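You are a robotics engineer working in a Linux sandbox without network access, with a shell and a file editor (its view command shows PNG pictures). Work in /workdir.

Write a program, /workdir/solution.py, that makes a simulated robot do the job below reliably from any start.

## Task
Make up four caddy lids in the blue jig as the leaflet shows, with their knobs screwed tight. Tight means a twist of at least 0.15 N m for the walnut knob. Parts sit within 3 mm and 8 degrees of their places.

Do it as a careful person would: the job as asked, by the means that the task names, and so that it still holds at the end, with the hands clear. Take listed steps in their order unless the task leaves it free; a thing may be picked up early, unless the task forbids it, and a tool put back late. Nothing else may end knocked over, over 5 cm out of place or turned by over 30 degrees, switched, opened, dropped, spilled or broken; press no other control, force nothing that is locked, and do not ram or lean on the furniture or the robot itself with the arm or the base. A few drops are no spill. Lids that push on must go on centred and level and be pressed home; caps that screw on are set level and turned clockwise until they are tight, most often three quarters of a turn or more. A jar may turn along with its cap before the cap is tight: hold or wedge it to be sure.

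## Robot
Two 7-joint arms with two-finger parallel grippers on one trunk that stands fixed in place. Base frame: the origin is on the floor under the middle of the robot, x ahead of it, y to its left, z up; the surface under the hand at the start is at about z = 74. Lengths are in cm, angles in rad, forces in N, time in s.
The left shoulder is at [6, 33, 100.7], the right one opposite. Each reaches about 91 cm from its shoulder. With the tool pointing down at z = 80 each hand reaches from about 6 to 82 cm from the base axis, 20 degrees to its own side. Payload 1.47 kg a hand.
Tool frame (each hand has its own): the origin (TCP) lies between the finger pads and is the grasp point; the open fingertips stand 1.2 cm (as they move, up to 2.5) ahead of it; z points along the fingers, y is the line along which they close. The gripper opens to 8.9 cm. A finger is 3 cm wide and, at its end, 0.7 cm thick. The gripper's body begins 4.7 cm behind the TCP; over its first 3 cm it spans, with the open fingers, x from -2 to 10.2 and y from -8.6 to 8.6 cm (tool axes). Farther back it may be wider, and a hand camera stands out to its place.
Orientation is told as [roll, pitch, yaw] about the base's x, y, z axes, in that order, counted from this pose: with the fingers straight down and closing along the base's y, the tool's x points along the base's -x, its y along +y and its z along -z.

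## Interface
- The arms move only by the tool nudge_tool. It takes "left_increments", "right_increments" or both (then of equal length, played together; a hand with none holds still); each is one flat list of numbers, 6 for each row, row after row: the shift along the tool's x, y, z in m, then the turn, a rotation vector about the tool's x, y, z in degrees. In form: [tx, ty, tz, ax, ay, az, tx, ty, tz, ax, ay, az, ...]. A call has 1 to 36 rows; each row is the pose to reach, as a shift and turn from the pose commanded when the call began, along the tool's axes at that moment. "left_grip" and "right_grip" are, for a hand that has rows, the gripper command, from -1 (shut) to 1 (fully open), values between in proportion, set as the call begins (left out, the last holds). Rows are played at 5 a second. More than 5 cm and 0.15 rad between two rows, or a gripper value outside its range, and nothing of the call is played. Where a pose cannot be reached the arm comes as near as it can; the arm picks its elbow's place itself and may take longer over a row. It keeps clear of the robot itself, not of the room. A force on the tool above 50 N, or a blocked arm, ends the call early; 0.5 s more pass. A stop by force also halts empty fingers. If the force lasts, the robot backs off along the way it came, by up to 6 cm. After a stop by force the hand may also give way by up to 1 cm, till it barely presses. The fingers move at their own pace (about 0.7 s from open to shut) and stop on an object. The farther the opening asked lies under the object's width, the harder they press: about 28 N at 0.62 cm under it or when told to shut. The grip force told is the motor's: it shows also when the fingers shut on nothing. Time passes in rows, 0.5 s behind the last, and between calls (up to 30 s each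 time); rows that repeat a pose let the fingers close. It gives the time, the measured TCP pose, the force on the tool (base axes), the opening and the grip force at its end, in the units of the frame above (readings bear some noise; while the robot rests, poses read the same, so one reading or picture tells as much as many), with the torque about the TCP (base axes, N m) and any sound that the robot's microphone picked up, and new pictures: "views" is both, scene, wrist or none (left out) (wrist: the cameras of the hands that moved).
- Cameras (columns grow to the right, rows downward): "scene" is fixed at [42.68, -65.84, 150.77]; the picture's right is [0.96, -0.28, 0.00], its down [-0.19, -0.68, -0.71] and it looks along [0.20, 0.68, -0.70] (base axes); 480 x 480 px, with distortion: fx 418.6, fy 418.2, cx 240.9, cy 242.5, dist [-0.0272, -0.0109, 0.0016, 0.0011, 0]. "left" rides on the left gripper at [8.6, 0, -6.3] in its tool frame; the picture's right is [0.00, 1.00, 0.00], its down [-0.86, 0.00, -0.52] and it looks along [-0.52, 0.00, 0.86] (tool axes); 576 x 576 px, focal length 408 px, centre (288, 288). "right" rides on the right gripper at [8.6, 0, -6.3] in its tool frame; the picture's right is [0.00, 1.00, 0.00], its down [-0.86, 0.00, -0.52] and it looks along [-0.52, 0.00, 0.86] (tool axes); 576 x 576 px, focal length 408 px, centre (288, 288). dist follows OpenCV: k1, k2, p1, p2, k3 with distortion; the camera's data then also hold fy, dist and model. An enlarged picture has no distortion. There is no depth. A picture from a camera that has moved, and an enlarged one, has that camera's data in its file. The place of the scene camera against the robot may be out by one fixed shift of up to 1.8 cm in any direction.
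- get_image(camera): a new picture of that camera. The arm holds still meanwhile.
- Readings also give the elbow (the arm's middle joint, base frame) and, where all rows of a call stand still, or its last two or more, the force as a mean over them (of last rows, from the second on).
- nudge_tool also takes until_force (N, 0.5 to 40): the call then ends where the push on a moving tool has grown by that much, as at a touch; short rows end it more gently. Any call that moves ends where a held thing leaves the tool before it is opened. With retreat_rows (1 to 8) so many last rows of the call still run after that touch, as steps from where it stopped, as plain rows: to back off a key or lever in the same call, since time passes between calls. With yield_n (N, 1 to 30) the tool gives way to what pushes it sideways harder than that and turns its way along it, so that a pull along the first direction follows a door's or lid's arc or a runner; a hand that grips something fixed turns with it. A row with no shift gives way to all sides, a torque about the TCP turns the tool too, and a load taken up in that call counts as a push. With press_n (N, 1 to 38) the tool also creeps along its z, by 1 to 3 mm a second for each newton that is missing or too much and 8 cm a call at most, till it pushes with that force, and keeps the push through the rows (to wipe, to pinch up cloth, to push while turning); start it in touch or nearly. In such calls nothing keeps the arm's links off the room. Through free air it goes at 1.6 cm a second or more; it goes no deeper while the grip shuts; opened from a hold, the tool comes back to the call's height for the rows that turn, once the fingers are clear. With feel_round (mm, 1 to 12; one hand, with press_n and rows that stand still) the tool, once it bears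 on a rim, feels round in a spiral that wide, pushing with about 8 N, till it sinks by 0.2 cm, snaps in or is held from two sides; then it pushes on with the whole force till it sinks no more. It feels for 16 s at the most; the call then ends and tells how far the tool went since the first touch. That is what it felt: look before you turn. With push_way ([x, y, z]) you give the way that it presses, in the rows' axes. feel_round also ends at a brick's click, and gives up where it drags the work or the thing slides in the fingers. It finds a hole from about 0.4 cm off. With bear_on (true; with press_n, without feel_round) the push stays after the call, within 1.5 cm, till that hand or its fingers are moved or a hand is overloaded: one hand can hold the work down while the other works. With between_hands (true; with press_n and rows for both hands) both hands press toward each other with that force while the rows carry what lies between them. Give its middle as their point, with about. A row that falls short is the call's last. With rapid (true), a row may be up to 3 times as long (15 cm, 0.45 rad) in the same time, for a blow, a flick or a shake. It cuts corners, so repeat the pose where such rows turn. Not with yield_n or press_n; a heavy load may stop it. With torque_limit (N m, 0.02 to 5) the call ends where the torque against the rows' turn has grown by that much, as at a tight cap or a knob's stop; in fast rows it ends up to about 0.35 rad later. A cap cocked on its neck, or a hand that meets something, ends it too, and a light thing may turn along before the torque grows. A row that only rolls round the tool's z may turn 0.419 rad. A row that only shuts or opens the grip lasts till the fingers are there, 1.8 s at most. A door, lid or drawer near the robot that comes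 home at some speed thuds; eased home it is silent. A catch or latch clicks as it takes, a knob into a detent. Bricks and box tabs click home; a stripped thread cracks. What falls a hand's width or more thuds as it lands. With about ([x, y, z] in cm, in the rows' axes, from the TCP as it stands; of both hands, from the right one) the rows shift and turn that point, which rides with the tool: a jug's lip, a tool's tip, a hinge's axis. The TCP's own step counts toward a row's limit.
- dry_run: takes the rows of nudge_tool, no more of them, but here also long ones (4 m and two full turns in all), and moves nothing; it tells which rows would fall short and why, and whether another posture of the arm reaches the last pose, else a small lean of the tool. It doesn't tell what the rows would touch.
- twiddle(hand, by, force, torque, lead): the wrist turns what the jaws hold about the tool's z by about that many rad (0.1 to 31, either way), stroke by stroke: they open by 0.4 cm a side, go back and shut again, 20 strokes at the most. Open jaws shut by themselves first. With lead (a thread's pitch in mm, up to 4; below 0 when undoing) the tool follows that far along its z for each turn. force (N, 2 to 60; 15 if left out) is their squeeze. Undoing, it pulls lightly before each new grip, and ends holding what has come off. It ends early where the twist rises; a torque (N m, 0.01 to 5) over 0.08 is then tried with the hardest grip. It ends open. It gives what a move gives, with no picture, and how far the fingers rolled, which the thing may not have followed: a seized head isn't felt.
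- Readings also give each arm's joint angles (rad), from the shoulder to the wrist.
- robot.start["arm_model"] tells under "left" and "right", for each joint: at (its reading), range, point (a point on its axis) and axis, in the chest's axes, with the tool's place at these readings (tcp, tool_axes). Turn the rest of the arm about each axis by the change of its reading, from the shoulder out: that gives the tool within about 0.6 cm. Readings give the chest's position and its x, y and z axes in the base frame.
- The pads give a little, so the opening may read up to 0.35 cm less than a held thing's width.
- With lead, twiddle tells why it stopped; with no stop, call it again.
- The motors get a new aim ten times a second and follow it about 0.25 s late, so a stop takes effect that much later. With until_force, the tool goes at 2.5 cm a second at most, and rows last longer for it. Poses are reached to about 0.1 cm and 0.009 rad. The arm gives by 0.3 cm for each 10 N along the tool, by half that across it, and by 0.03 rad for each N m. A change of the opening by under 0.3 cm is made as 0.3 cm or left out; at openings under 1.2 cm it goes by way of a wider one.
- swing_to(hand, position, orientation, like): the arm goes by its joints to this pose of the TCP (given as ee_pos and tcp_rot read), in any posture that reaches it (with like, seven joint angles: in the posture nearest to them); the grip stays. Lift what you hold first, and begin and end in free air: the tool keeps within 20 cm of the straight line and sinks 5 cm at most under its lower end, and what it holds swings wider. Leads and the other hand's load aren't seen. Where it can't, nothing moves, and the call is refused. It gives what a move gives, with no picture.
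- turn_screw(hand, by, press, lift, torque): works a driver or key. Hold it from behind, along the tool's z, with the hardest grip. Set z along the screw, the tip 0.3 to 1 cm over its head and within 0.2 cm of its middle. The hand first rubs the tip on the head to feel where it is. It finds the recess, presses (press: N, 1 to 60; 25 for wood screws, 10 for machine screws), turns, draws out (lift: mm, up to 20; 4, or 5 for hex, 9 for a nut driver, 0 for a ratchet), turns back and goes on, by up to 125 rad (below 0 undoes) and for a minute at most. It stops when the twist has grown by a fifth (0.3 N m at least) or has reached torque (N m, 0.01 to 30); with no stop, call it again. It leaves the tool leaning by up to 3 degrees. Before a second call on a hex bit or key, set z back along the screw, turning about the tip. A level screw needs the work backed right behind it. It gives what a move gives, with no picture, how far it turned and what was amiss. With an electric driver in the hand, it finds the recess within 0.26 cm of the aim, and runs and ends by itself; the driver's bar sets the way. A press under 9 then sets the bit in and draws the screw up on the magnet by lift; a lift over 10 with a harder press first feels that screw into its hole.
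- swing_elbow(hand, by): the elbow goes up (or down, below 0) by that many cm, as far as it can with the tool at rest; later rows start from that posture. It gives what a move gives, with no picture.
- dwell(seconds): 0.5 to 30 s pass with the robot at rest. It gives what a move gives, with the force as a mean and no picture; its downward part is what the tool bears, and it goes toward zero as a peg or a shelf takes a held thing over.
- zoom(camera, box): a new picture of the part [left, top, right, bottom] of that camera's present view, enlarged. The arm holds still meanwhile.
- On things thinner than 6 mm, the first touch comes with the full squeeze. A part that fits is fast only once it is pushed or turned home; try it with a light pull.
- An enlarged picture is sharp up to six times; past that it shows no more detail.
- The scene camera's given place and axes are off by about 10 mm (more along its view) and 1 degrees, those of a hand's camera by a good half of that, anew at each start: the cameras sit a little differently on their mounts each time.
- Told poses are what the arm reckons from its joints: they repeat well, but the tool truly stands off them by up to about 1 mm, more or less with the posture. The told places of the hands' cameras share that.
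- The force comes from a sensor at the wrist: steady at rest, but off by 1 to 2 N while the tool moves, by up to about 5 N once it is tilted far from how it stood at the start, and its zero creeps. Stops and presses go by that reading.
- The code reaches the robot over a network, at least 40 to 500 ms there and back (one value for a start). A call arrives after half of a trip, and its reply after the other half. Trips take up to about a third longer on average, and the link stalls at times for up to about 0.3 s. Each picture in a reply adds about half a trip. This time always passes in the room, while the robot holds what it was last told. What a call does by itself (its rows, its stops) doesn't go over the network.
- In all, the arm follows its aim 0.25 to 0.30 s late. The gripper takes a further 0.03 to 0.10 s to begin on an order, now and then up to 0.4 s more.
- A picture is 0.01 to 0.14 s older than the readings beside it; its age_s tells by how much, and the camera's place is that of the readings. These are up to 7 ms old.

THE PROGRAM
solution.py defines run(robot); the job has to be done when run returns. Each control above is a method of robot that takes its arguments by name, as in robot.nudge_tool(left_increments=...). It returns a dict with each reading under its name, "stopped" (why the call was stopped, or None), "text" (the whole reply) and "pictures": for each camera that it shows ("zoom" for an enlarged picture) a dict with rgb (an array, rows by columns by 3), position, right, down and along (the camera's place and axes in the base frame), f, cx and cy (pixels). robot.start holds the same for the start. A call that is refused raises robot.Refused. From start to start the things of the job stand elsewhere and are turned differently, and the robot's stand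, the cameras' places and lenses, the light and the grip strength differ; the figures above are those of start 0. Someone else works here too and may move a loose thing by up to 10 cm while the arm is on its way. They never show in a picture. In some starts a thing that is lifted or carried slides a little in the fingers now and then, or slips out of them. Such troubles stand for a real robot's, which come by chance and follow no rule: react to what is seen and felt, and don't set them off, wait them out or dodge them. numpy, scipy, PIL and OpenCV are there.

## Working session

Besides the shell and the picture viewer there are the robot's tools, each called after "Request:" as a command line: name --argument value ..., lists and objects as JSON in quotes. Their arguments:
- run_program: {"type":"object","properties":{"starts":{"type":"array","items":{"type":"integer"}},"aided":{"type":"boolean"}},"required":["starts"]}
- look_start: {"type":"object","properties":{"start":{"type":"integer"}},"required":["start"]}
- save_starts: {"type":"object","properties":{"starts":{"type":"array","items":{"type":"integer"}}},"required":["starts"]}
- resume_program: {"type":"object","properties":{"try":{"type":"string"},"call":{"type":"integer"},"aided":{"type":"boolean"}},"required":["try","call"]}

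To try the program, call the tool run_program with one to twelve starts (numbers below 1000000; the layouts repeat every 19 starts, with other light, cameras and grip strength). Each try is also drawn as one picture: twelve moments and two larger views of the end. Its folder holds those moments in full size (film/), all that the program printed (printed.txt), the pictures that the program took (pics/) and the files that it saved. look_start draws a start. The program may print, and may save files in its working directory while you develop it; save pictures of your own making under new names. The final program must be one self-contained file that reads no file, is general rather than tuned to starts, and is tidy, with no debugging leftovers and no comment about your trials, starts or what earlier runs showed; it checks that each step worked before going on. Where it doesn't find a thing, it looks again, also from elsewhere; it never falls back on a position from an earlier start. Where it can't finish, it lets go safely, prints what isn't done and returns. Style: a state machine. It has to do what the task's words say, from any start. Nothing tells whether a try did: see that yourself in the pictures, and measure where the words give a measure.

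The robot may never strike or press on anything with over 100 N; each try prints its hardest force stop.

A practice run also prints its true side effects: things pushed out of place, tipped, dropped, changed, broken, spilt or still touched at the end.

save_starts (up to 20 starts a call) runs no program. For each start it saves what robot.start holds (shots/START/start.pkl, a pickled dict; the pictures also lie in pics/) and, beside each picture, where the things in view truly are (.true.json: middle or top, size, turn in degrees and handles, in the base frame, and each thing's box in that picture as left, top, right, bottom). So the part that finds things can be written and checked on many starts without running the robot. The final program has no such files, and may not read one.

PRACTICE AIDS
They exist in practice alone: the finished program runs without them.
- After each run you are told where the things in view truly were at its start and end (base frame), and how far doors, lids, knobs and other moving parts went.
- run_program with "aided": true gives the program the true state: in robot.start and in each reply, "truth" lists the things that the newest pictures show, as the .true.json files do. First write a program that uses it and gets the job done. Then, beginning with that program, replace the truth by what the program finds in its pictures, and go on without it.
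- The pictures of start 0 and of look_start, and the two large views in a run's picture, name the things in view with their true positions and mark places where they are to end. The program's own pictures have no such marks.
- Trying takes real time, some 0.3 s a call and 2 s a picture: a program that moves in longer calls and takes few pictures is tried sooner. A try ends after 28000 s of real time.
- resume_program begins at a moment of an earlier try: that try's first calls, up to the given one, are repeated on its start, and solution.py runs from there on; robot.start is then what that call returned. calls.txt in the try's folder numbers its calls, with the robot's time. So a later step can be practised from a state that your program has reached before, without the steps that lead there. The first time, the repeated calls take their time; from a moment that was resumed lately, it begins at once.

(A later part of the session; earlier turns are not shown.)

```bash
cd /workdir; cat src/40_arm.py; cat dev/wrap.py dev/resume.py; cat tmp/r.py
```

```text
# ---------------------------------------------------------------- arms

OPEN = 8.9
SWING_LIMIT = np.radians(18)
LOOK = Pose([8.6, 0, -6.3], np.array([[0, 1, 0], [-0.856, 0, -0.517], [-0.517, 0, 0.856]]).T)
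WRIST = np.array([(x, y, z) for x, z in ((-11.5, -22.5), (-7.6, -20)) for y in (-4, 0, 4)])


def fingertip(opening):
    """How far the fingertips stand ahead of the TCP."""
    return np.interp(opening, (0, 2.6, 4.4, 5.6, 7.0, OPEN), (2.46, 2.52, 2.4, 2.22, 1.92, 1.24))


def finger_points(opening, sections):
    """Points over both fingers, from sections of (half width, depth outward of the pad, way behind the tip)."""
    return np.array([(share * half, side * (opening / 2 + depth), fingertip(opening) - back)
                     for half, depth, back in sections for share in np.linspace(-1, 1, 5) for side in (1, -1)])


def hand_points(opening):
    """Points over the fingers, and a little outside the gripper's body and the camera, that may meet something."""
    fingers = finger_points(opening, ((1.2, 0, 0), (1.2, 0.7, 0), (1.4, 0, 0.8), (1.4, 1.0, 0.8), (1.5, 0, 1.6),
                                      (1.5, 1.3, 1.6), (1.5, 1.7, 2.6), (1.5, 2.0, 3.5), (1.7, 3.1, 5.1),
                                      (2, 4.2, 6.8)))
    ribs = ((2.4, 3, -4.4), (-2.4, 3, -4.4), (-5.7, 2, -7.7), (-5.7, 2, -12.8), (-4.4, 3, -19), (0, 5.8, -17),
            (6.5, 2, -4.4), (8.5, 2, -4.4), (10.6, 2, -4.4), (10.6, 2, -9), (4, 4, -30), (-4, 4, -30))
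    return np.concatenate([fingers, [(x, side * half, z) for x, half, z in ribs for side in (-1, 0, 1)]])


def grasp(kind, part, yaw, pitch):
    """The tool's pose at which the pads bear on the middle of a level part in the usual way."""
    hand, grip = Pose.tool((0, 0, 0), yaw, pitch), kind.grips[0]
    pad = hand @ np.array([(x, 0, fingertip(kind.width) - back)
                           for x in np.linspace(-1.2, 1.2, 13) for back in np.arange(0, 3, 0.1)])
    rise = max(kind.tip_height, TABLE + 0.1 - part.pos[2]) - pad[:, 2].min()
    bearing = pad[np.abs(pad[:, 2] + rise - grip.frame.pos[2]) < grip.halves[1]]
    return hand.shifted(part.pos + [*-bearing[:, :2].mean(0), rise])


class Arm:
    """One arm with its hand camera. It keeps track of the commanded pose, from which all rows count."""

    def __init__(self, robot, side):
        self.robot, self.side = robot, side
        self.sign = 1 if side == "left" else -1
        self.model, self.chest = robot.start["arm_model"][side], np.array(robot.start["chest position"])
        joints = self.model["point"] + self.chest
        self.shoulder = joints[1]
        self.span = np.linalg.norm(joints[3] - joints[1]) + np.linalg.norm(joints[4] - joints[3])
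        self.reply = robot.start
        self.aim = self.pose
        wrist = self.pose.inverse() @ joints[4]
        self.wrist_back, self.wrist_aside = -wrist[2], np.linalg.norm(wrist[:2])
        self.mount, self.bench, self.jig = np.zeros(6), None, None

    def read(self, name):
        return np.array(self.reply[f"{self.side}_{name}"])

    @property
    def pose(self):
        return Pose(self.read("ee_pos"),
                    Rotation.from_euler("xyz", self.read("tcp_rot")).as_matrix() @ turn([0, np.pi, 0]))

    @property
    def opening(self):
        return float(self.read("width"))

    @property
    def resting_pose(self):
        place = np.array([36, self.sign * 50, 100.0])
        return Pose.tool(place, self.bearing(place) + self.sign * 0.7)

    def bearing(self, pos):
        return np.arctan2(*(pos - self.shoulder)[1::-1])

    def swing(self, pose):
        """How far the wrist is wound from its stop, at which the camera faces the shoulder: 0 to 2 pi."""
        return (self.sign * (pose.yaw - self.bearing(pose.pos))) % (2 * np.pi)

    def slack(self, pose):
        """How much of the arm's length is left over at this pose."""
        shoulder = pose.inverse() @ self.shoulder
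        return self.span - np.hypot(np.linalg.norm(shoulder[:2]) - self.wrist_aside, shoulder[2] + self.wrist_back)

    def reaches(self, pose, slack=0.5):
        return self.slack(pose) > slack and abs(self.swing(pose) - np.pi) < np.pi - SWING_LIMIT

    def drawn_in(self, pose, slack=0.8):
        """The pose, brought as far toward the shoulder as it takes to reach it."""
        inward = unit((self.shoulder - pose.pos) * (1, 1, 0))
        for _ in range(200):
            if self.slack(pose) > slack:
                break
            pose = pose.shifted(0.25 * inward)
        return pose

    def path(self, start, goal, step):
        """Poses along a straight line; the hand turns the way that stays clear of the wrist's stop."""
        spin = wrap(goal.yaw - start.yaw)
        if abs(spin) > 0.2 or apart(start, goal) > 5:
            wound = self.read("joint angles")[6] + np.pi if start is self.aim else np.pi
            wound += wrap(self.swing(start) - wound)
            spin = self.sign * (self.swing(goal) - wound) + self.bearing(goal.pos) - self.bearing(start.pos)
        lean = turn_vector((turn(UP * spin) @ start.rot).T @ goal.rot)
        count = int(np.ceil(max(1, np.linalg.norm(goal.pos - start.pos) / step,
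                                np.hypot(spin, np.linalg.norm(lean)) / 0.13)))
        return [Pose(start.pos + (goal.pos - start.pos) * t, turn(UP * spin * t) @ start.rot @ turn(lean * t))
                for t in np.arange(1, count + 1) / count]

    def rows(self, poses):
        steps = [self.aim.inverse() @ pose for pose in poses]
        return {f"{self.side}_increments":
                [float(x) for step in steps for x in (*step.pos / 100, *np.degrees(turn_vector(step.rot)))]}

    def play(self, poses, opening=None, **options):
        """Plays the poses as rows. Returns whether the arm was stopped or fell short."""
        if opening is not None:
            options[f"{self.side}_grip"] = float(np.clip(2 * opening / OPEN - 1, -1, 1))
        for first in range(0, len(poses), 36):
            rows = poses[first:first + 36]
            self.reply = self.robot.nudge_tool(**self.rows(rows), **options)
            miss = rows[-1].inverse() @ self.pose
            astray = np.linalg.norm(miss.pos) > 0.35 or miss.tilt > 0.03 or abs(miss.yaw) > 0.03
            if self.reply["stopped"] or astray:
                self.aim = self.pose
                return True
            self.aim = rows[-1].nudged(0.2 * np.r_[miss.pos, turn_vector(miss.rot)])
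        return False

    def go(self, goal, step=4.0, **options):
        return self.play(self.path(self.aim, goal, step), **options)

    def can_play(self, poses):
        some = poses[::-1][::int(np.ceil(len(poses) / 36))][::-1]
        return "would fall short" not in self.robot.dry_run(**self.rows(some))["text"]

    def grip(self, opening):
        """Moves the fingers and waits until they rest."""
        for _ in range(3):
            before = self.opening
            self.play([self.aim] * 2, opening)
            if abs(self.opening - opening) < 0.2 or abs(self.opening - before) < 0.05 or self.pressing:
                break

    def feel_round(self, force):
        """Presses the held part down and feels in a small spiral for its way in."""
        down = self.aim.rot.T @ -UP
        self.reply = self.robot.nudge_tool(**self.rows([self.aim] * 3), press_n=force, feel_round=4,
                                           push_way=down.tolist())
        self.aim = self.pose

    @property
    def pressing(self):
        """Whether the fingers press on something."""
        return float(self.read("grip_force")) > 8 and self.opening > 0.3

    @property
    def contorted(self):
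        """Whether the wrist has flipped over or the elbow hangs low."""
        joints = self.read("joint angles")
        return joints[5] < -0.1 or abs(joints[4]) > 1.7 or self.read("elbow")[2] < self.shoulder[2]

    def easy_posture(self, pose):
        """Joint angles with the elbow up, roughly those of this pose."""
        wrist = pose.backed(self.wrist_back).pos
        offset = wrist - self.shoulder
        out = np.linalg.norm(offset[:2]) - self.wrist_aside
        bend = np.arccos(np.clip(np.hypot(out, offset[2]) / self.span, 0, 1))
        shoulder, elbow = np.arctan2(out, offset[2]) - bend - 0.25, 2 * bend + 0.4
        lean = np.arcsin(pose.rot[:2, 2] @ unit(offset[:2]))
        return np.array([-self.sign * self.bearing(wrist), shoulder, 0, elbow, 0, np.pi - shoulder - elbow - lean,
                         self.swing(pose) - np.pi])

    def pose_at(self, angles):
        """The tool's pose at these joint angles."""
        model = self.model
        pose = Pose(model["tcp"], np.transpose(model["tool_axes"]))
        for at, point, axis, angle in list(zip(model["at"], model["point"], model["axis"], angles))[::-1]:
            rot = turn(unit(np.array(axis)) * (angle - at))
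            pose = Pose(point - rot @ point, rot) @ pose
        return pose.shifted(self.chest)

    def swing_to(self, goal, like):
        """Goes to the goal by the joints. Returns whether the robot found a way."""
        rot = Rotation.from_matrix(goal.rot @ turn([0, np.pi, 0])).as_euler("xyz")
        try:
            self.reply = self.robot.swing_to(hand=self.side, position=goal.pos.tolist(), orientation=rot.tolist(),
                                             like=like.tolist())
        except self.robot.Refused:
            return False
        self.aim = self.pose
        self.confirm_free()
        return True

    def unwind(self, goal):
        """Swings into the easy posture at the goal, in stages if the robot finds no way there at once."""
        easy = self.easy_posture(goal)
        if not self.swing_to(goal, easy):
            for angles in np.linspace(self.read("joint angles"), easy, 6)[1:-1]:
                stage = self.pose_at(angles)
                self.swing_to(stage.at_height(max(stage.pos[2], goal.pos[2])), angles)
            self.swing_to(goal, easy)

    def confirm_free(self):
        if self.reply["stopped"]:
            raise Setback(f"the {self.side} hand was {self.reply['stopped']}")

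    def follow(self, poses, opening=None):
        """Plays the poses and insists on arriving; an arm that only lags behind is let catch up."""
        short = self.play(poses, opening)
        self.confirm_free()
        if short and (np.linalg.norm(self.pose.pos - poses[-1].pos) > 1.5 or self.go(poses[-1])):
            raise Setback(f"the {self.side} hand did not arrive")

    def lower(self, goal, force, step):
        """Goes straight to the goal until a touch. Returns how far short of it the hand stopped."""
        self.go(goal, step, until_force=force)
        return np.linalg.norm(self.pose.pos - goal.pos)

    def look(self):
        """A new picture, with the fingers blanked out."""
        view = View(self.robot.get_image(camera=self.side)["pictures"][self.side], self.mount, self.bench)
        fingers = finger_points(self.opening, ((1.2, -0.05, -0.25), (1.2, 0.9, -0.25), (1.6, -0.05, 1),
                                               (1.6, 1.6, 1), (1.6, -0.05, 6), (2.2, 5, 5)))
        for side in (1, -1):
            view.blank(self.pose @ fingers[fingers[:, 1] * side > 0])
        return view


# ---- development wrapper
import pickle as _pickle, time as _time, traceback as _tb, os as _os


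class _Log:
    def __init__(self, robot):
        self._r, self.start, self.Refused, self.log = robot, robot.start, robot.Refused, []
        self.t = 0

    def __getattr__(self, name):
        def call(**k):
            try:
                r = getattr(self._r, name)(**k)
            except self.Refused as e:
                self.log.append((name, k, str(e))); raise
            self.t = r.get("time_s", self.t)
            q = dict(r)
            if r.get("pictures"):
                q["pictures"] = {c: dict(p, rgb=cv2.imencode(".png", p["rgb"])[1]) for c, p in r["pictures"].items()}
            self.log.append((name, k, q))
            return r
        return call


_STATES = ("locate_jig calibrate choose search inspect approach take carry put_down align insert retry release "
           "start_thread screw tighten recover finish").split()
_BEFORE = {}
_snaps = {}


def _snap(job):
    d = {k: v for k, v in job.__dict__.items() if k not in _STATES and k != "robot"}
    keep = [(a, a.robot, a.reply) for a in job.arms]
    for a in job.arms:
        a.robot, a.reply = None, {k: v for k, v in a.reply.items() if k != "pictures"}
    import zlib
    try:
        memo = {}
        def enc(o):
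            if isinstance(o, Kind): return ("@kind", o.name)
            if type(o) in (Pose, Part, Plan, Arm, Bench, Planner):
                if id(o) in memo: return ("@ref", id(o))
                memo[id(o)] = 1
                return ("@obj", type(o).__name__, id(o), {k: enc(v) for k, v in o.__dict__.items()})
            if isinstance(o, list): return [enc(v) for v in o]
            if isinstance(o, tuple): return ("@tuple", [enc(v) for v in o])
            if isinstance(o, dict): return {k: enc(v) for k, v in o.items()}
            if isinstance(o, np.ndarray) and o.size > 10000 and o.dtype != bool: return o.astype(np.float16)
            return o
        return zlib.compress(_pickle.dumps(enc(d)), 1)
    finally:
        for a, r, q in keep:
            a.robot, a.reply = r, q


def _unsnap(job, blob, robot):
    import zlib
    memo, G = {}, globals()
    def dec(o):
        if isinstance(o, tuple):
            if o[0] == "@kind": return next(k for k in KINDS if k.name == o[1])
            if o[0] == "@ref": return memo[o[1]]
            if o[0] == "@tuple": return tuple(dec(v) for v in o[1])
            x = memo[o[2]] = object.__new__(G[o[1]])
            x.__dict__.update({k: dec(v) for k, v in o[3].items()})
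            return x
        if isinstance(o, list): return [dec(v) for v in o]
        if isinstance(o, dict): return {k: dec(v) for k, v in o.items()}
        if isinstance(o, np.ndarray) and o.dtype == np.float16: return o.astype(np.float32)
        return o
    job.__dict__.update(dec(_pickle.loads(zlib.decompress(blob))))
    for a in job.arms:
        a.robot = robot


def _trace(job, robot, out):
    np.set_printoptions(suppress=True, linewidth=200, precision=2)
    def say(*a):
        out(" ".join(str(x) for x in a))
    job.say = say
    def info(name):
        p = job.plan
        a = p.arm if p else job.busy
        if name == "calibrate": return f"{a.mount[:3]} {np.degrees(a.mount[3:])} {job.bench.jig.pos} {[len(job.bench.parts(k)) for k in KINDS]}"
        if name == "choose" and p: return f"{p.part.kind.name}{' ASTRAY' * p.part.astray} {p.part.pose.pos} {a.side} cost {p.cost:.1f} pitch {np.degrees(p.pitch):.0f} swing {np.degrees(a.swing(p.take)):.0f}>{np.degrees(a.swing(p.put)):.0f} pocket {p.pocket}"
        if name in ("search", "inspect"): return f"{job.bench.stacks} {[len(job.bench.parts(k)) for k in KINDS]} leads {np.array(job.leads).round(1).tolist()}"
        if name == "approach": return f"{p.part.pose.pos}"
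        if name == "take": return f"w {a.opening} f {a.read('grip_force')} held {job.held.pos if job.held else None}"
        if name == "align" and job.held and job.seat: return f"w {a.opening} seat {job.seat.pos - seat_of(a.jig, p.pocket, p.part.kind).pos}"
        if name == "insert" and job.held: return f"h {job.height_over_seat():.2f} off {((a.pose @ job.held).pos - job.seat.pos)[:2]} F {a.read('force')}"
        if name == "tighten": return f"{ {k: round(float(v), 3) for k, v in job.twists.items()} }"
        return ""
    def hook(name):
        f = getattr(Job, name)
        def g():
            n0, t0 = len(robot.log), _time.process_time()
            if name in ("choose", "recover", "inspect"):
                _snaps[n0, name] = _snap(job)
            try:
                if name in _BEFORE:
                    _BEFORE[name](job)
                return f(job)
            except Setback as e:
                say("   !!", name, e); raise
            finally:
                try:
                    x = info(name)
                except Exception as e:
                    x = repr(e)
                dt = _time.process_time() - t0
                if x or name != "choose":
                    say(f"{robot.t:6.0f} #{n0}-{len(robot.log)} {name}", x, f"cpu {dt:.0f}" if dt > 5 else "")
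        g.__name__ = name
        setattr(job, name, g)
    for name in _STATES:
        if hasattr(Job, name):
            hook(name)
    G = globals()
    for name in ("find_held", "find_seated"):
        def w(view, kind, e, *a, _f=G.setdefault("_o" + name, G[name]), _n=name):
            p, s = _f(view, kind, e, *a)
            o = e.inverse() @ p
            say("          ", _n, kind.name, o.pos, np.degrees(turn_vector(o.rot)), f"{s:.2f}")
            return p, s
        G[name] = w
    def w(*a, _f=G.setdefault("_ofind_astray", G["find_astray"])):
        p, s = _f(*a)
        say("           find_astray at", a[3], "->", p.pos, f"tilt {np.degrees(p.tilt):.0f} merit {s:.2f}")
        return p, s
    G["find_astray"] = w
    def w(*a, _f=G.setdefault("_ofind_rise", G["find_rise"])):
        r = _f(*a)
        say("           find_rise", np.round(r, 2))
        return r
    G["find_rise"] = w


def _setup(job, robot):
    pass


def run(robot):
    robot = _Log(robot)
    f = open("trace.txt", "w")
    t = _time.time()
    try:
        job = _make(robot)
        _STATES.append("say")
        _trace(job, robot, lambda s: (f.write(s + "\n"), f.flush()))
        _setup(job, robot)
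        job.run()
    except Exception:
        print(_tb.format_exc()[-900:])
    finally:
        _pickle.dump((robot.start, robot.log), open("log.pkl", "wb"))
        _pickle.dump(_snaps, open("snaps.pkl", "wb"))
        print(f"sim {robot.t:.0f} s, real {_time.time() - t:.0f} s, {len(robot.log)} calls, {_os.getcwd()[-20:]}")


def _make(robot):
    return Job(robot)


def _make(robot):
    run, key, state = _RESUME
    job = object.__new__(Job)
    job.robot = robot
    _unsnap(job, _pickle.load(open(f"/workdir/runs/{run}/snaps.pkl", "rb"))[key], robot)
    for a in job.arms:
        a.reply = robot.start if f"{a.side}_ee_pos" in robot.start else a.reply
        a.aim = a.pose
        a.chest = np.array(a.reply["chest position"])
    job.uncalibrated = []
    return job


def _setup(job, robot):
    job.locate_jig = getattr(job, _RESUME[2])
    if len(_RESUME) > 3:
        pass
    _extra(job, robot)


def _extra(job, robot):
    pass
_RESUME = ("013_start16", (647, "recover"), "carry")
def _extra(job, robot):
    def stop(job):
        if sum(job.bench.stacks) >= 9: job.fruitless = 99
    _BEFORE["choose"] = stop
```

```bash
cd /workdir; cat src/20_shapes.py; cat dev/snap.py
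```

```text
# ---------------------------------------------------------------- shapes

def polygon(sides, half, z):
    """Corners, anticlockwise, of a square of that half width or of a circle of that radius."""
    angles = (np.arange(sides) + 0.5) * 2 * np.pi / sides
    radius = half * np.sqrt(2) if sides == 4 else half
    return np.column_stack([radius * np.cos(angles), radius * np.sin(angles), np.full(sides, z)])


def edge_samples(start, end, face_a, face_b, sharp, spacing=0.6):
    """Rows of point, direction, the normals of the two faces, and whether a crease shows."""
    count = max(1, round(np.linalg.norm(end - start) / spacing))
    return [np.r_[start + (end - start) * (k + 0.5) / count, unit(end - start), face_a, face_b, sharp]
            for k in range(count)]


class Solid:
    """A convex stack of rings, each given as (half width, height)."""

    def __init__(self, sides, *rings):
        self.rings = np.array([polygon(sides, *ring) for ring in rings])
        following = np.roll(self.rings, -1, axis=1)
        walls = unit(np.cross(following[:-1] - self.rings[:-1], self.rings[1:] - self.rings[:-1]))
        faces = np.concatenate([np.tile(-UP, (1, sides, 1)), walls, np.tile(UP, (1, sides, 1))])
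        self.normals = faces.reshape(-1, 3)
        self.offsets = (faces * np.concatenate([self.rings[:1], self.rings])).sum(2).ravel()
        self.samples = []
        for i, k in product(range(len(rings)), range(sides)):
            top = i == len(rings) - 1
            self.samples += edge_samples(self.rings[i, k], following[i, k], faces[i, k], faces[i + 1, k],
                                         top or i == 0 or sides == 4)
            if not top and rings[i + 1][1] - rings[i][1] > 0.3:
                self.samples += edge_samples(self.rings[i, k], self.rings[i + 1, k], walls[i, k - 1],
                                             walls[i, k], False, spacing=0.35)

    def hides(self, points, eye):
        gap = self.offsets - points @ self.normals.T
        rate = (eye - points) @ self.normals.T
        crossing = gap / np.where(np.abs(rate) < 1e-9, 1e-9, rate)
        enters = np.where(rate < 0, crossing, 0).max(1)
        leaves = np.where(rate >= 0, crossing, 1).min(1)
        return leaves - enters > 0.002


class Shape:
    """The edges of a thing in its own frame. holes are rims on its upper face, hollows on its underside."""
    signed = False

    def __init__(self, *solids, holes=(), hollows=()):
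        self.solids, self.holes = solids, holes
        samples = [row for solid in solids for row in solid.samples]
        for rims, face in ((holes, UP), (hollows, -UP)):
            for rim in rims:
                for start, end in zip(rim, np.roll(rim, -1, axis=0)):
                    samples += edge_samples(start, end, face, face, True)
        self.samples = np.array(samples)
        self.corners = np.concatenate([solid.rings.reshape(-1, 3) for solid in solids])

    def edges(self, eye):
        """Points and directions of the edges that show from eye."""
        points = self.samples[:, :3]
        first, second = ((unit(eye - points) * self.samples[:, k:k + 3]).sum(1) for k in (6, 9))
        shows = (first * second < 0) | ((np.minimum(first, second) > 0.1) & (self.samples[:, 12] > 0))
        for solid in self.solids:
            shows[shows] = ~solid.hides(points[shows], eye)
        return points[shows], self.samples[shows, 3:6]


class JigShape:
    """The outlines of the jig's blue body; its origin is at the height of the pockets' floor."""
    signed = True
    FLOOR, DEPTH, CHAMFER = 0.8, 0.7, 0.12
    BODY, PLATE, LABEL, POCKET = (8.53, 8.53), (9.0, 11.5), (0.81, 2.51), (2.265, 2.265)
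    POCKETS = np.array([(x, y, 0.0) for x, y in product((4.8, -4.8), (4.8, -4.8))])
    PALE_PATCHES = [np.array(list(product((-x, x), ys, zs))) for x, ys, zs in (
        (9.2, (8.5, 11.7), (-0.8, 0)), (9.2, (-8.5, -11.7), (-0.8, 0)), (0.95, (-2.65, 2.65), (0.7, 0.75)))]

    def __init__(self):
        body, label = self.outline((0, 0, 0), self.BODY, 1, 15), self.outline((0, 0, 0), self.LABEL, -1, 7)
        pockets = [row for centre in self.POCKETS for row in self.outline(centre, self.POCKET, -1, 7)]
        self.points, self.outward = np.array(body + label + pockets).transpose(1, 0, 2)
        self.on_body, self.on_label, _ = np.repeat(np.eye(3, dtype=bool), (len(body), len(label), len(pockets)), 1)

    @staticmethod
    def outline(centre, halves, sign, count):
        rows = []
        for axis, side, share in product((0, 1), (1, -1), np.linspace(-0.75, 0.75, count)):
            normal, along = np.eye(3)[axis] * side, np.eye(3)[1 - axis]
            rows.append((centre + normal * halves[axis] + along * halves[1 - axis] * share, normal * sign))
        return rows

    def edges(self, eye):
        """Where the blue ends as seen from eye; the blue lies to the left of each direction."""
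        faces_eye = ((eye - self.points) * self.outward).sum(1) > 0
        heights = np.where(self.on_label, self.DEPTH + 0.03, np.where(faces_eye, 0, self.DEPTH - self.CHAMFER))
        shows = ~(self.on_body & faces_eye & (self.outward[:, 0] != 0))
        return (self.points + np.outer(heights, UP))[shows], np.cross(UP, self.outward)[shows]

    def pattern(self, yaw, cell):
        """A top view, 1 on the blue and 0 elsewhere, with NaN outside the jig's surroundings."""
        steps = np.arange(-round(15 / cell), round(15 / cell) + 1) * cell
        x, y = np.meshgrid(steps, steps, indexing="ij")
        local = np.abs(np.dstack([x, y]) @ turn(UP * yaw)[:2, :2])
        blue = (local < self.BODY).all(2) & ~(local < self.LABEL).all(2)
        blue &= ~(np.abs(local - self.POCKETS[0, :2]) < self.POCKET).all(2)
        return np.where((local < np.add(self.BODY, 1.5)).all(2), blue, np.nan)


JIG = JigShape()


def core_solids(z):
    """Base, step and stud of a core whose underside is at z."""
    return (Solid(4, (2.2, z + 0.08), (2.2, z + 1.38)), Solid(4, (1.8, z + 1.38), (1.8, z + 2.1), (1.66, z + 2.29)),
            Solid(8, (0.3, z + 2.29), (0.3, z + 3.58), (0.21, z + 3.7)))


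@dataclass(frozen=True)
class Grip:
    """Two opposite faces that the fingers can close on. The frame's y runs through their middles."""
    frame: Pose
    width: float
    halves: tuple       # the faces' half sizes along the frame's x and z
    cost: float = 0.0


def side_grips(count, width, half, low, high):
    return [Grip(Pose.level(UP * (low + high) / 2, yaw), width, (half, (high - low) / 2))
            for yaw in np.arange(count) * 2 * np.pi / count]


@dataclass(frozen=True, eq=False)
class Kind:
    """A kind of part. Its frame's origin is the middle of its underside, and heights count from there."""
    name: str
    shape: Shape        # on its own
    seated: Shape       # as it shows on the parts that went in before it
    grips: list         # the usual one first
    body: float         # height without the stud
    height: float       # height with the stud
    seat: float         # how far over the pocket's floor it comes to rest
    lead_in: float      # how far over its seat it may first touch
    hover: float        # how far back from its seat it lets the camera see past it
    tip_height: float   # the fingertips' lowest point
    squeeze: float      # how far under its width the fingers are asked to go
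    settling: dict      # by tilt in degrees, the cost of letting it go so: low where it ends upright
    square: bool = True

    @property
    def width(self):
        return self.grips[0].width

    @property
    def middle(self):
        return UP * self.body / 2

    def cost_of_tilt(self, tilt):
        return np.interp(np.degrees(tilt), list(self.settling), list(self.settling.values()))


CORE_SHAPE = Shape(*core_solids(0))
RING, LID = Solid(4, (2.55, 0), (2.55, 0.5)), Solid(4, (2.8, 0), (2.8, 1.2))
KNOB_SHAPE = Shape(Solid(24, (0.87, 0), (0.87, 0.4)), Solid(24, (0.87, 0.4), (1.3, 0.85), (1.3, 2.2), (1.03, 2.6)),
                   hollows=[polygon(12, 0.37, 0)])
WALL_GRIPS = [Grip(Pose.level(UP * 0.25, yaw) @ Pose((0, side * 2.2, 0)), 0.7, (0.6, 0.25), cost=1.5)
              for yaw, side in product(np.arange(4) * QUARTER, (1, -1))]
END_GRIPS = [Grip(Pose(UP * 1.3, turn([side * QUARTER, 0, 0])), 2.6, (0.6, 0.6), cost=1.0) for side in (1, -1)]

CORE = Kind("core", CORE_SHAPE, CORE_SHAPE, side_grips(4, 4.4, 2.2, 0.08, 1.38),
            body=2.3, height=3.7, seat=0.0, lead_in=0.7, hover=7.0, tip_height=0.8, squeeze=1.6,
            settling={0: 0, 50: 4, 70: 13, 98: 13, 110: 25})
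SEAL = Kind("seal", Shape(RING, holes=[polygon(4, 1.845, 0.5)]), Shape(RING, core_solids(-1.4)[2]),
            side_grips(4, 5.1, 2.55, 0, 0.5) + WALL_GRIPS,
            body=0.5, height=0.5, seat=1.4, lead_in=0.9, hover=6.0, tip_height=-0.4, squeeze=0.7,
            settling={0: 0, 65: 5, 90: 13, 115: 5, 180: 0})
TOP = Kind("top", Shape(LID, holes=[polygon(12, 0.4, 1.2)], hollows=[polygon(4, 1.9, 0)]),
           Shape(LID, core_solids(-1.9)[2]), side_grips(4, 5.6, 2.8, 0, 1.2),
           body=1.2, height=1.2, seat=1.9, lead_in=1.8, hover=6.0, tip_height=0.25, squeeze=1.2,
           settling={0: 0, 70: 6, 80: 12, 95: 13, 103: 30})
KNOB = Kind("knob", KNOB_SHAPE, KNOB_SHAPE, side_grips(24, 2.6, 0.5, 0.85, 2.2) + END_GRIPS,
            body=2.6, height=2.6, seat=3.63, lead_in=0.2, hover=3.5, tip_height=0.5, squeeze=2.6,
            settling={0: 0, 18: 4, 35: 24, 90: 16, 125: 22, 140: 34}, square=False)
KINDS = (CORE, SEAL, TOP, KNOB)
RAILS = 1.5          # height of the rails on which the seals are laid out
THREAD = 0.53        # how far a knob sinks from the thread's start till it is tight
PITCH = 0.1          # how far it sinks in one turn
from lib import *
import pickle,time,sys
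_pickle=pickle
np.set_printoptions(suppress=True,linewidth=200,precision=2)
_w=open('/workdir/dev/wrap.py').read()
exec(_w[_w.index('def _unsnap'):_w.index('def _trace')])
from replay import draw,save,benchmap
class Snap:
    """job state from a run's snapshot at/just before call i"""
    Refused=KeyError
    cache={}
    def __init__(s,run,i,name=None):
        if run not in s.cache:
            s.cache.clear()
            s.cache[run]=pickle.load(open(f'/workdir/runs/{run}/log.pkl','rb')),pickle.load(open(f'/workdir/runs/{run}/snaps.pkl','rb'))
        (s.start,s.log),s.snaps=s.cache[run]
        s.key=[k for k in s.snaps if k[0]<=i and name in(None,k[1])][-1]
        s.job=Job(s);_unsnap(s.job,s.snaps[s.key],s);s.i=s.key[0]
        s.arms={a.side:a for a in s.job.arms};s.bench=s.job.bench
        def view_of(arm,*a,**k):
            v=s.view(s.i);s.job.busy=s.arm;return v
        s.job.view_of=view_of
    def get_image(s,camera):
        r=s.log[s.i-1][2];return dict(r,pictures={c:dict(p,rgb=cv2.imdecode(p['rgb'],1)) for c,p in r['pictures'].items()})
    def view(s,i=None):
        i=s.i if i is None else i
        while s.log[i][0]!='get_image': i+=1
        s.i=i+1;s.arm=arm=s.arms[s.log[i][1]['camera']]
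        j=i-1
        while j>=0 and (s.log[j][0] in('get_image','dry_run') or isinstance(s.log[j][2],str)): j-=1
        arm.reply=s.log[j][2] if j>=0 else s.start;arm.aim=arm.pose
        return arm.look()
```

```bash
cd /workdir; cat src/30_view.py
```

```text
# ---------------------------------------------------------------- pictures

class Grid:
    """Cells on a level plane in front of the robot; rows run along x and columns along y."""

    def __init__(self, cell):
        self.cell = cell
        self.corner = np.array([12.0, -85.0])
        self.x, self.y = np.meshgrid(np.arange(12, 115, cell), np.arange(-85, 85, cell), indexing="ij")

    def points(self, z):
        return np.dstack([self.x, self.y, np.full_like(self.x, z)])

    def place(self, index):
        return self.corner + np.asarray(index) * self.cell

    def read(self, image, points):
        index = np.rint((points[..., :2] - self.corner) / self.cell).astype(int)
        return image[np.clip(index[..., 0], 0, image.shape[0] - 1), np.clip(index[..., 1], 0, image.shape[1] - 1)]

    def round(self, point, radius):
        return np.hypot(self.x - point[0], self.y - point[1]) < radius

    def disc(self, radius, hole=0.0):
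        steps = np.arange(-round(radius / self.cell), round(radius / self.cell) + 1) * self.cell
        distance = np.hypot(*np.meshgrid(steps, steps))
        return ((distance <= radius) & (distance >= hole)).astype(np.uint8)


GRID = Grid(0.3)


class View:
    """A picture with its camera. mount corrects the camera's told place; bench is the table's colour."""
    DIRECTIONS = 8

    def __init__(self, picture, mount=np.zeros(6), bench=None):
        self.rgb = picture["rgb"].astype(np.float32)
        self.focal = picture["f"]
        self.centre = np.array([picture["cx"], picture["cy"]]) - 0.5
        self.told = Pose(picture["position"], np.column_stack([picture[k] for k in ("right", "down", "along")]))
        self.camera = self.told.nudged(mount)
        self.bench = bench
        self.clear = np.zeros(self.rgb.shape[:2], np.uint8)
        self.clear[3:-3, 3:-3] = 1
        self.strengths = {}

    def project(self, points, camera=None):
        local = (camera or self.camera).inverse() @ points
        return local[..., :2] / np.maximum(local[..., 2:], 0.5) * self.focal + self.centre

    def index(self, pixels):
        pixels = np.clip(np.rint(pixels), 0, np.array(self.clear.shape[::-1]) - 1).astype(int)
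        return pixels[..., 1], pixels[..., 0]

    def shows(self, points):
        return self.clear[self.index(self.project(points))] > 0

    def commands(self, points):
        """Whether the camera looks down on the points steeply enough to make out parts there."""
        offset = self.camera.pos - points
        return np.linalg.norm(offset[..., :2], axis=-1) < 1.7 * offset[..., 2]

    def pixels_per_cm(self, point):
        return self.focal / max((self.camera.inverse() @ point)[2], 1.0)

    def outline(self, points):
        """A mask of the convex hull of these points."""
        hull = cv2.convexHull(np.rint(np.clip(self.project(points), -5000, 5000)).astype(np.int32))
        return cv2.fillConvexPoly(np.zeros_like(self.clear), hull, 1)

    def blank(self, points):
        """Leaves out of all searches what lies behind the hull of these points."""
        self.clear[self.outline(points) > 0] = 0
        self.strengths.clear()

    def from_above(self, image, z):
        """The image laid out on GRID at height z, and which cells the picture shows."""
        pixels = self.project(GRID.points(z))
        return image[self.index(pixels)], self.clear[self.index(pixels)] > 0

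    @cached_property
    def ground(self):
        """For each pixel, the point at the table's height that it looks at."""
        rows, columns = np.indices(self.clear.shape)
        rays = np.dstack([(np.dstack([columns, rows]) - self.centre) / self.focal, np.ones_like(rows)])
        rays = rays @ self.camera.rot.T
        return self.camera.pos + rays * (TABLE - self.camera.pos[2]) / np.minimum(rays[..., 2:], -0.05)

    @cached_property
    def smooth(self):
        return cv2.GaussianBlur(self.rgb, (0, 0), 0.9)

    @cached_property
    def tones(self):
        """Redness, blueness and lightness of each pixel, as logarithms."""
        red, green, blue = cv2.split(np.log(cv2.GaussianBlur(self.rgb, (0, 0), 1.3) + 8))
        return np.dstack([red - green, blue - green, green])

    @cached_property
    def colours(self):
        """Masks of the colours of the things, told apart by how they differ from the table."""
        red, blue, light = cv2.split(self.tones - self.bench)
        table = (np.abs(red) < 0.045) & (np.abs(blue) < 0.06) & (light > -1.3)
        if table.mean() > 0.05:
            light = light - np.median(light[table])
        return {"table": table,
                "core": (light < -0.3) & (blue > 0.035) & (np.abs(red - 0.07) < 0.065) & (blue - red < 0.13),
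                "seal": (light > 0.2) & (np.abs(red - 0.06) < 0.08) & (np.abs(blue - 0.06) < 0.08),
                "top": (red > 0.12) & (blue < 0.1 * np.minimum(light, 0) - 0.16) & (red + blue < 0.08),
                "knob": (red > 0.11) & (blue > np.minimum(0.19 * light + 0.04, 0.12 - red)) & (light < -0.2)}

    def colour_share(self, kind, pose):
        """How much of the outline of a part at this pose has its colour; NaN if the picture cannot tell."""
        corners = pose @ kind.shape.corners
        if not (self.shows(corners).all() and self.commands(pose.pos)):
            return np.nan
        return self.colours[kind.name][self.outline(corners) > 0].mean()

    def strength(self, slack):
        """For each direction, how plain an edge across it lies within slack pixels: 0 to 1."""
        if slack not in self.strengths:
            if slack == 0:
                log = np.log(self.smooth + 12)
                gx, gy = (cv2.Sobel(log, cv2.CV_32F, *order) / 8 for order in ((1, 0), (0, 1)))
                xx, xy, yy = (gx * gx).mean(2), (gx * gy).mean(2), (gy * gy).mean(2)
                angles = np.arange(self.DIRECTIONS, dtype=np.float32) * np.pi / self.DIRECTIONS
                rates = np.array([np.sqrt(np.abs(c * c * xx + 2 * c * s * xy + s * s * yy))
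                                  for c, s in zip(np.cos(angles), np.sin(angles))])
                excess = np.maximum(rates - np.roll(rates, self.DIRECTIONS // 2, axis=0) - 0.005, 0)
                self.strengths[0] = excess / (excess + 0.04) * self.clear
            else:
                disc = cv2.getStructuringElement(cv2.MORPH_ELLIPSE, (2 * slack + 1,) * 2)
                self.strengths[slack] = np.array([cv2.dilate(layer, disc) for layer in self.strength(0)])
        return self.strengths[slack]

    def model_edges(self, shape, pose):
        """The shape's edge points in its own frame, their pixels, and the edges' normals in the picture."""
        points, directions = shape.edges(pose.inverse() @ self.camera.pos)
        pixels = self.project(pose @ points)
        along = unit(self.project(pose @ (points + 0.05 * directions)) - pixels)
        return points, pixels, along[:, ::-1] * (-1, 1)

    def search(self, shape, poses, shifts, slack):
        """The pose, among all poses with all shifts, whose edges the picture bears out best."""
        strength = self.strength(int(np.clip(round(slack * self.pixels_per_cm(poses[0].pos)), 1, 6)))
        best, best_score = poses[0], -1.0
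        for pose in poses:
            points, _, normals = self.model_edges(shape, pose)
            layers = np.rint(np.arctan2(normals[:, 1], normals[:, 0]) / np.pi * self.DIRECTIONS).astype(int)
            rows, columns = self.index(self.project((pose @ points)[None] + shifts[:, None]))
            scores = strength[layers % self.DIRECTIONS, rows, columns].sum(1)
            scores = scores / (0.7 * self.clear[rows, columns].sum(1) + 0.3 * len(points))
            if scores.max() > best_score:
                best, best_score = pose.shifted(shifts[scores.argmax()]), scores.max()
        return best

    def find_edges(self, shape, pose, reach):
        """The picture's edges within reach pixels of the shape's, and how many were looked for."""
        points, pixels, normals = self.model_edges(shape, pose)
        seen = self.clear[self.index(pixels)] > 0
        points, pixels, normals = points[seen], pixels[seen], normals[seen]
        if not seen.any():
            return points, pixels, normals, 0
        steps = np.arange(-reach - 1, reach + 1.1, 0.5)
        profiles = 0
        for aside in (-1.5, 0, 1.5):
            line = (pixels + aside * normals[:, ::-1] * (-1, 1))[:, None] + steps[:, None] * normals[:, None]
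            profiles = profiles + cv2.remap(self.smooth, line.astype(np.float32), None, cv2.INTER_CUBIC) / 3
        slopes = np.gradient(profiles, 0.5, axis=1)
        slopes = slopes[..., 0] if shape.signed else np.sqrt((slopes ** 2).mean(2))
        contrast = slopes / (profiles.mean(2) + 12)
        peaks = (slopes[:, 1:-1] >= slopes[:, :-2]) & (slopes[:, 1:-1] > slopes[:, 2:])
        merit = peaks * (slopes if shape.signed else np.sqrt(np.abs(contrast)))[:, 1:-1]
        at = (merit * np.exp(-0.5 * (steps[1:-1] / reach) ** 2)).argmax(1) + 1
        each = np.arange(len(at))
        before, peak, after = (slopes[each, at + k] for k in (-1, 0, 1))
        offsets = steps[at] + 0.25 * np.clip((after - before) / (2 * peak - before - after + 1e-6), -1, 1)
        found = peaks[each, at - 1] & (contrast[each, at] > 0.025) & (peak > 1.2)
        return points[found], (pixels + offsets[:, None] * normals)[found], normals[found], len(points)


def fit(views, shape, pose, spread, reaches=None):
    """Draws the pose to the pictures' edges; spread is how far each of its six numbers may stray.

    Returns the pose and the share of the shape's edges that the pictures bear out.
    """
    step, stiffness = np.zeros(6), 1 / np.square(spread)
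    for reach in reaches or (max(4, 0.2 * views[0].pixels_per_cm(pose.pos)), 3.5, 2.5, 2):
        edges = [view.find_edges(shape, pose.nudged(step), reach) for view in views]

        def misses(trial):
            moved = pose.nudged(trial)
            return np.concatenate([((view.project(moved @ points) - pixels) * normals).sum(1)
                                   for view, (points, pixels, normals, _) in zip(views, edges)])

        if len(misses(step)) < 12:
            return pose, 0.0
        for _ in range(4):
            miss = misses(step)
            slope = np.column_stack([misses(step + d) - miss for d in np.eye(6) * 1e-4]) / 1e-4
            weighted = slope.T / (1 + (miss / (0.3 * reach)) ** 2)
            step = step - np.linalg.solve(weighted @ slope + np.diag(stiffness), weighted @ miss + stiffness * step)
    return pose.nudged(step), (np.abs(misses(step)) < 1.2).sum() / sum(sought for *_, sought in edges)


def lattice(reach, step, axes=np.eye(3)[:2]):
    """Shifts that fill a square or cube along the given axes."""
    steps = np.arange(-round(reach / step), round(reach / step) + 1) * step
    return np.array(list(product(steps, repeat=len(axes)))) @ axes


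def find_jig(view, yaws):
    """A rough pose of the jig from the blue in one picture, and how well the blue matches: 0 to 1."""
    z = TABLE + JIG.FLOOR
    blue, seen = view.from_above(view.tones[..., 1] - view.tones[..., 0] > 0.33, z + JIG.DEPTH)
    blue, other = (blue & seen).astype(np.float32), (~blue & seen).astype(np.float32)
    best = (None, 0.0)
    for yaw in yaws:
        pattern = JIG.pattern(yaw, GRID.cell)
        inside, outside = (np.float32(pattern == value) for value in (1, 0))
        match = (cv2.filter2D(blue - other, -1, inside / inside.sum(), borderType=cv2.BORDER_CONSTANT)
                 + cv2.filter2D(other - 2 * blue, -1, outside / outside.sum(), borderType=cv2.BORDER_CONSTANT)) / 2
        if match.max() > best[1]:
            place = GRID.place(np.unravel_index(match.argmax(), match.shape))
            best = (Pose.level([*place, z], yaw), match.max())
    return best


def sight_jig(view, rough):
    """The jig's pose in the camera's frame, found without trusting the camera's mount; None if it does not show."""
    tries = []
    for along in (0, 1.2, -1.2, 2.4, -2.4):
        view.camera = view.told.nudged(np.r_[0, 0, along, 0, 0, 0])
        tries.append((*find_jig(view, [rough.yaw]), view.camera))
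    pose, match, view.camera = max(tries, key=lambda found: found[1])
    if match < 0.5 or apart(pose, rough) > 5:
        return None
    pose, _ = fit([view], JIG, pose, (2, 2, 2, 0.03, 0.03, 0.1), reaches=(12, 8, 5, 3, 2))
    pose, support = fit([view], JIG, pose, (2, 2, 2, 0.1, 0.1, 0.1), reaches=(2, 2))
    return view.camera.inverse() @ pose if support > 0.7 else None


def calibrate(sightings, rough):
    """The camera's mount and the jig's pose that agree best with pairs of told camera and sighted jig."""
    def placed(x):
        return Pose.level([x[6], x[7], TABLE + JIG.FLOOR + x[8]], x[9])

    def misses(x):
        gaps = [placed(x).inverse() @ told.nudged(x[:6]) @ sighted for told, sighted in sightings]
        each = [np.r_[gap.pos, turn_vector(gap.rot)] / (0.05, 0.05, 0.05, 0.004, 0.004, 0.002) for gap in gaps]
        return np.concatenate(each + [x[:6] / (0.5, 0.5, 1, 0.01, 0.01, 0.01), [x[8] / 0.08]])

    best = least_squares(misses, np.r_[np.zeros(6), rough.pos[:2], 0, rough.yaw], loss="soft_l1", f_scale=2,
                         x_scale="jac").x
    return best[:6], placed(best)
```

```bash
cd /workdir; cat src/50_bench.py; ls runs | tail -15; cat dev/replay.py | head -40
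```

```text
# ---------------------------------------------------------------- the table

STEEP = 4       # a gap above something counts so many times a gap beside it, as heights are known better


@dataclass(eq=False)
class Part:
    kind: Kind
    pose: Pose
    detail: float = 0.0     # pixels per cm of the picture that gave the pose
    astray: bool = False    # it does not stand level on the table or on the rails
    pocket: int = None      # for a knob that stands on a stud, that stud's pocket


def box(pose, half_x, half_y, top):
    return (*pose.pos[:2], pose.yaw, half_x, half_y, top)


def part_boxes(kind, pose):
    """Upright boxes round the solids of a part."""
    rows = []
    for solid in kind.shape.solids:
        corners = Pose.level((0, 0, 0), -pose.yaw) @ (pose @ solid.rings.reshape(-1, 3))
        low, high = corners.min(0), corners.max(0)
        middle = Pose.level((0, 0, 0), pose.yaw) @ Pose((low + high) / 2)
        rows.append(box(middle, *(high - low)[:2] / 2, high[2]))
    return rows


def box_gaps(points, boxes):
    """Distances from each point to each box; boxes stand on the table."""
    x, y, yaw, half_x, half_y, top = np.transpose(boxes)
    dx, dy, cos, sin = points[:, :1] - x, points[:, 1:2] - y, np.cos(yaw), np.sin(yaw)
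    beyond = np.array([np.abs(cos * dx + sin * dy) - half_x, np.abs(cos * dy - sin * dx) - half_y,
                       STEEP * (points[:, 2:] - top)])
    return np.linalg.norm(np.maximum(beyond, 0), axis=0)


def room(points, boxes):
    """How near the points come to the table or to a box."""
    return min(box_gaps(points, boxes).min(), STEEP * (points[:, 2].min() - TABLE))


def seat_of(jig, pocket, kind):
    return jig @ Pose(JIG.POCKETS[pocket] + UP * kind.seat)


def sits(kind, pose, seat):
    """Whether a part at this pose counts as lying at that seat."""
    off = seat.inverse() @ pose
    if kind is KNOB:
        return apart(pose, seat) < 0.5 and abs(off.pos[2]) < 0.9 and off.tilt < 0.3
    return np.linalg.norm(off.pos) < 0.3 and off.tilt < 0.07 and abs(wrap(off.yaw, QUARTER)) < 0.1


def table_colour(views, jig):
    """The tones of the table, taken from a band round the jig."""
    local = np.abs(jig.inverse() @ GRID.points(TABLE))[..., :2]
    band = (local < np.add(JIG.PLATE, 8)).all(2) & (local > np.add(JIG.PLATE, 1.5)).any(2)
    laid_out = [view.from_above(view.tones, TABLE) for view in views]
    return np.median(np.concatenate([tones[band & seen] for tones, seen in laid_out]), axis=0)


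class Bench:
    """What is known of the table: the loose parts, what the pockets hold, and what stands in the way."""

    def __init__(self, jig):
        self.jig = jig
        self.loose = []
        self.stacks = [0] * len(JIG.POCKETS)
        self.rails = []
        self.rail_yaw = None
        self.bare, self.low, self.surface = np.zeros((3, *GRID.x.shape), bool)
        self.from_leaflet = self.from_others = np.full(GRID.x.shape, np.inf)
        self.low |= GRID.round(jig.pos, np.hypot(*JIG.PLATE) + 1)

    @property
    def due(self):
        """The kind of part that is to go in next, or None once all are in."""
        return (*KINDS, None)[min(self.stacks)]

    def open_pockets(self, kind):
        return [pocket for pocket, count in enumerate(self.stacks) if count == KINDS.index(kind)]

    def parts(self, kind):
        return [part for part in self.loose if part.kind is kind]

    def missing(self):
        """Whether a part that is due is neither in the jig nor known on the table."""
        return self.due is not None and len(self.parts(self.due)) < len(self.open_pockets(self.due))

    def seated(self, jig, but=None):
        """The kind and pose of the parts in the jig, save those of one pocket."""
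        return [(kind, seat_of(jig, pocket, kind))
                for pocket, count in enumerate(self.stacks) if pocket != but for kind in KINDS[:count]]

    def standing(self, without=None):
        """The kind and pose of every part whose place is known, save one."""
        return [(part.kind, part.pose) for part in self.loose if part is not without] + self.seated(self.jig)

    # -------- pictures

    def hide_stacks(self, view, jig, but=None):
        for kind, pose in self.seated(jig, but):
            view.blank(pose @ (kind.shape.corners * 1.05))

    def evidence(self, view):
        """For each pixel, how much it speaks for or against a part that is due and not yet known: -1 to 1."""
        alike, hidden = ~GRID.read(self.surface, view.ground), np.zeros_like(view.clear)
        for kind, pose in self.standing():
            outline = view.outline(pose @ (kind.shape.corners * 1.06 - UP * 0.05))
            hidden |= outline
            alike |= (outline > 0) & (kind is self.due)
        if self.due is SEAL:
            for patch in JIG.PALE_PATCHES:
                alike |= view.outline(self.jig @ patch) > 0
        return np.float32(np.where(view.colours[self.due.name], ~alike, 0.6 * hidden - 1) * view.clear)

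    def note_table(self, view):
        """Adds the bare table that the picture shows. Whatever large thing hides the rest counts as tall."""
        table, seen = view.from_above(view.colours["table"], TABLE)
        self.bare |= cv2.morphologyEx(np.uint8(table & seen), cv2.MORPH_OPEN, GRID.disc(0.9)) > 0
        unknown = np.uint8(~(self.bare | self.low))
        tall = (cv2.morphologyEx(unknown, cv2.MORPH_OPEN, GRID.disc(4.5))
                | cv2.morphologyEx(unknown, cv2.MORPH_OPEN, np.ones_like(GRID.disc(4.2))))
        self.surface = tall == 0
        tall &= np.maximum.accumulate(self.surface, axis=0)
        behind_jig = np.abs(GRID.y - self.jig.pos[1]) < 30
        self.from_leaflet, self.from_others = (cv2.distanceTransform(1 - tall * part, cv2.DIST_L2, 5) * GRID.cell
                                               for part in (behind_jig, ~behind_jig))

    def note_parts(self, view, kind):
        """Brings the list of loose parts up to date with the picture. Returns those that it shows."""
        shown = []
        for floor in (TABLE + RAILS, TABLE) if kind is SEAL else (TABLE,):
            for pose in find_parts(view, kind, floor):
                seen = Part(kind, pose, view.pixels_per_cm(pose.pos))
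                part = next((part for part in self.parts(kind) if apart(pose, part.pose) < 0.8 * kind.width), seen)
                if part.astray or part in shown:
                    continue
                if part is seen:
                    self.loose.append(part)
                elif seen.detail > 0.8 * part.detail or apart(pose, part.pose) > 0.8:
                    part.pose, part.detail = pose, seen.detail
                shown.append(part)
        for part in self.parts(kind):
            if part not in shown and not part.astray and view.colour_share(kind, part.pose) < 0.1:
                self.loose.remove(part)
        if kind is SEAL:
            self.note_rails()
        return shown

    def note_rails(self):
        """The seals lie in pairs on two rails, and closer together along a rail than across."""
        poses = [part.pose for part in self.parts(SEAL) if part.pose.pos[2] > TABLE + RAILS / 2 and not part.astray]
        if len(poses) >= 3 and self.rail_yaw is None:
            first, second = min(combinations(poses, 2), key=lambda pair: apart(*pair))
            self.rail_yaw = np.arctan2(*(second.pos - first.pos)[1::-1])
        for pose in poses:
            self.low |= GRID.round(pose.pos, 6)
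        if self.rail_yaw is not None:
            self.rails = [rail for rail in self.rails if all(apart(rail, pose) > 3 for pose in poses)]
            self.rails += [Pose.level(pose.pos, self.rail_yaw) for pose in poses]

    def recount(self, views):
        """Strikes from the stacks those parts of whose colour none of the pictures shows anything."""
        for pocket in range(len(self.stacks)):
            for kind in KINDS[:self.stacks[pocket]][::-1]:
                if not all(view.colour_share(kind, seat_of(self.jig, pocket, kind)) < 0.05 for view in views):
                    break
                self.stacks[pocket] -= 1

    # -------- room

    def tall_gap(self, points):
        """How near the points come to anything tall. The leaflet leans back; the rest counts as upright."""
        lean = 0.5 * np.maximum(points[..., 2:] - TABLE - 1.5, 0) * (1, 0, 0)
        return min(GRID.read(self.from_others, points).min(), GRID.read(self.from_leaflet, points - lean).min())

    def boxes(self, without=None):
        """Everything low that stands on the table, save one part."""
        floor = TABLE + JIG.FLOOR
        rows = [box(self.jig, *JIG.PLATE, floor + 0.2), box(self.jig, *JIG.BODY, floor + JIG.DEPTH)]
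        for rail in self.rails:
            rows += [box(rail, 4.2, 1.6, TABLE + RAILS), box(rail, 4.2, 4.6, TABLE + 0.4)]
        return np.array(rows + [row for kind, pose in self.standing(without) for row in part_boxes(kind, pose)])

    def clear_height(self):
        """A height at which a part may be carried over everything low."""
        return max(self.boxes()[:, 5].max(), TABLE + CORE.height) + 1.1

    def free_spots(self, near, count=10):
        """Some places on the bare table with room for a part and the fingers, as near to a point as may be."""
        solid = cv2.morphologyEx(np.uint8(self.bare), cv2.MORPH_CLOSE, GRID.disc(1.5))
        points = GRID.points(TABLE)[::6, ::6][cv2.erode(solid, GRID.disc(6))[::6, ::6] > 0]
        points = points[box_gaps(points, self.boxes()).min(1) > 6.5]
        spots = []
        while len(points) and len(spots) < count:
            spots.append(points[np.linalg.norm(points - near, axis=1).argmin()])
            points = points[np.linalg.norm(points - spots[-1], axis=1) > 6]
        return spots
015_start16
016_start16
017_start16
018_start1000
018_start1001
018_start1002
018_start1003
018_start1004
018_start1005
018_start1006
018_start1007
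018_start1011
018_start1015
018_start1017
018_start1018
from lib import *
import pickle,time,sys
np.set_printoptions(suppress=True,linewidth=200,precision=2)
class Replay:
    """job rebuilt from a run's pictures up to the end of the survey; view(i) = next picture at/after call i"""
    Refused=KeyError
    def __init__(s,run,survey=True):
        s.start,s.log=pickle.load(open(f'/workdir/runs/{run}/log.pkl','rb'));s.i=0
        s.job=job=Job(s);s.arms={a.side:a for a in job.arms}
        def view_of(arm,*a,**k):
            job.busy=arm;return s.view(s.i)
        job.view_of=view_of
        if survey:
            st=job.locate_jig()
            while st==job.calibrate: st=st()
    def get_image(s,camera):
        r=s.log[s.i-1][2];return dict(r,pictures={c:dict(p,rgb=cv2.imdecode(p['rgb'],1)) for c,p in r['pictures'].items()})
    def view(s,i):
        while s.log[i][0]!='get_image': i+=1
        s.i=i+1;s.arm=arm=s.arms[s.log[i][1]['camera']]
        j=i-1
        while j>=0 and (s.log[j][0] in('get_image','dry_run') or isinstance(s.log[j][2],str)): j-=1
        arm.reply=s.log[j][2] if j>=0 else s.start;arm.aim=arm.pose
        return arm.look()
    def truth(s,i=None): return s.log[(i or s.i)-1][2].get('truth')
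def draw(view,shape=None,pose=None,K=1,size=576,col=(255,0,0),im=None,centre=None):
    c=view.project(centre if centre is not None else pose.pos) if K>1 else np.array([288,288]);o=c-size/2/K
    if im is None: im=(255*(cv2.warpAffine(view.rgb,np.float32([[K,0,-K*o[0]],[0,K,-K*o[1]]]),(size,size),flags=cv2.INTER_CUBIC).clip(0,255)/255)**.7).astype(np.uint8)
    if shape is not None:
        for p in view.model_edges(shape,pose)[1]: cv2.circle(im,tuple(((p-o)*K).astype(int)),1,col,-1)
    return im
def save(ims,n=3):
    ims=list(ims);ims+=[ims[0]*0]*(-len(ims)%n);cv2.imwrite('/workdir/tmp/a.png',np.vstack([np.hstack(ims[i:i+n]) for i in range(0,len(ims),n)])[...,::-1])
def benchmap(b):
    im=np.dstack([b.bare*120,b.low*120,((b.from_leaflet==0)|(b.from_others==0))*255]).astype(np.uint8)
    for p in b.loose: cv2.circle(im,tuple(np.rint((p.pose.pos[:2]-GRID.corner)/.3).astype(int)[::-1]),int(p.kind.width/.6),(255,255,255),1)
    return im[::-1,::-1]
```

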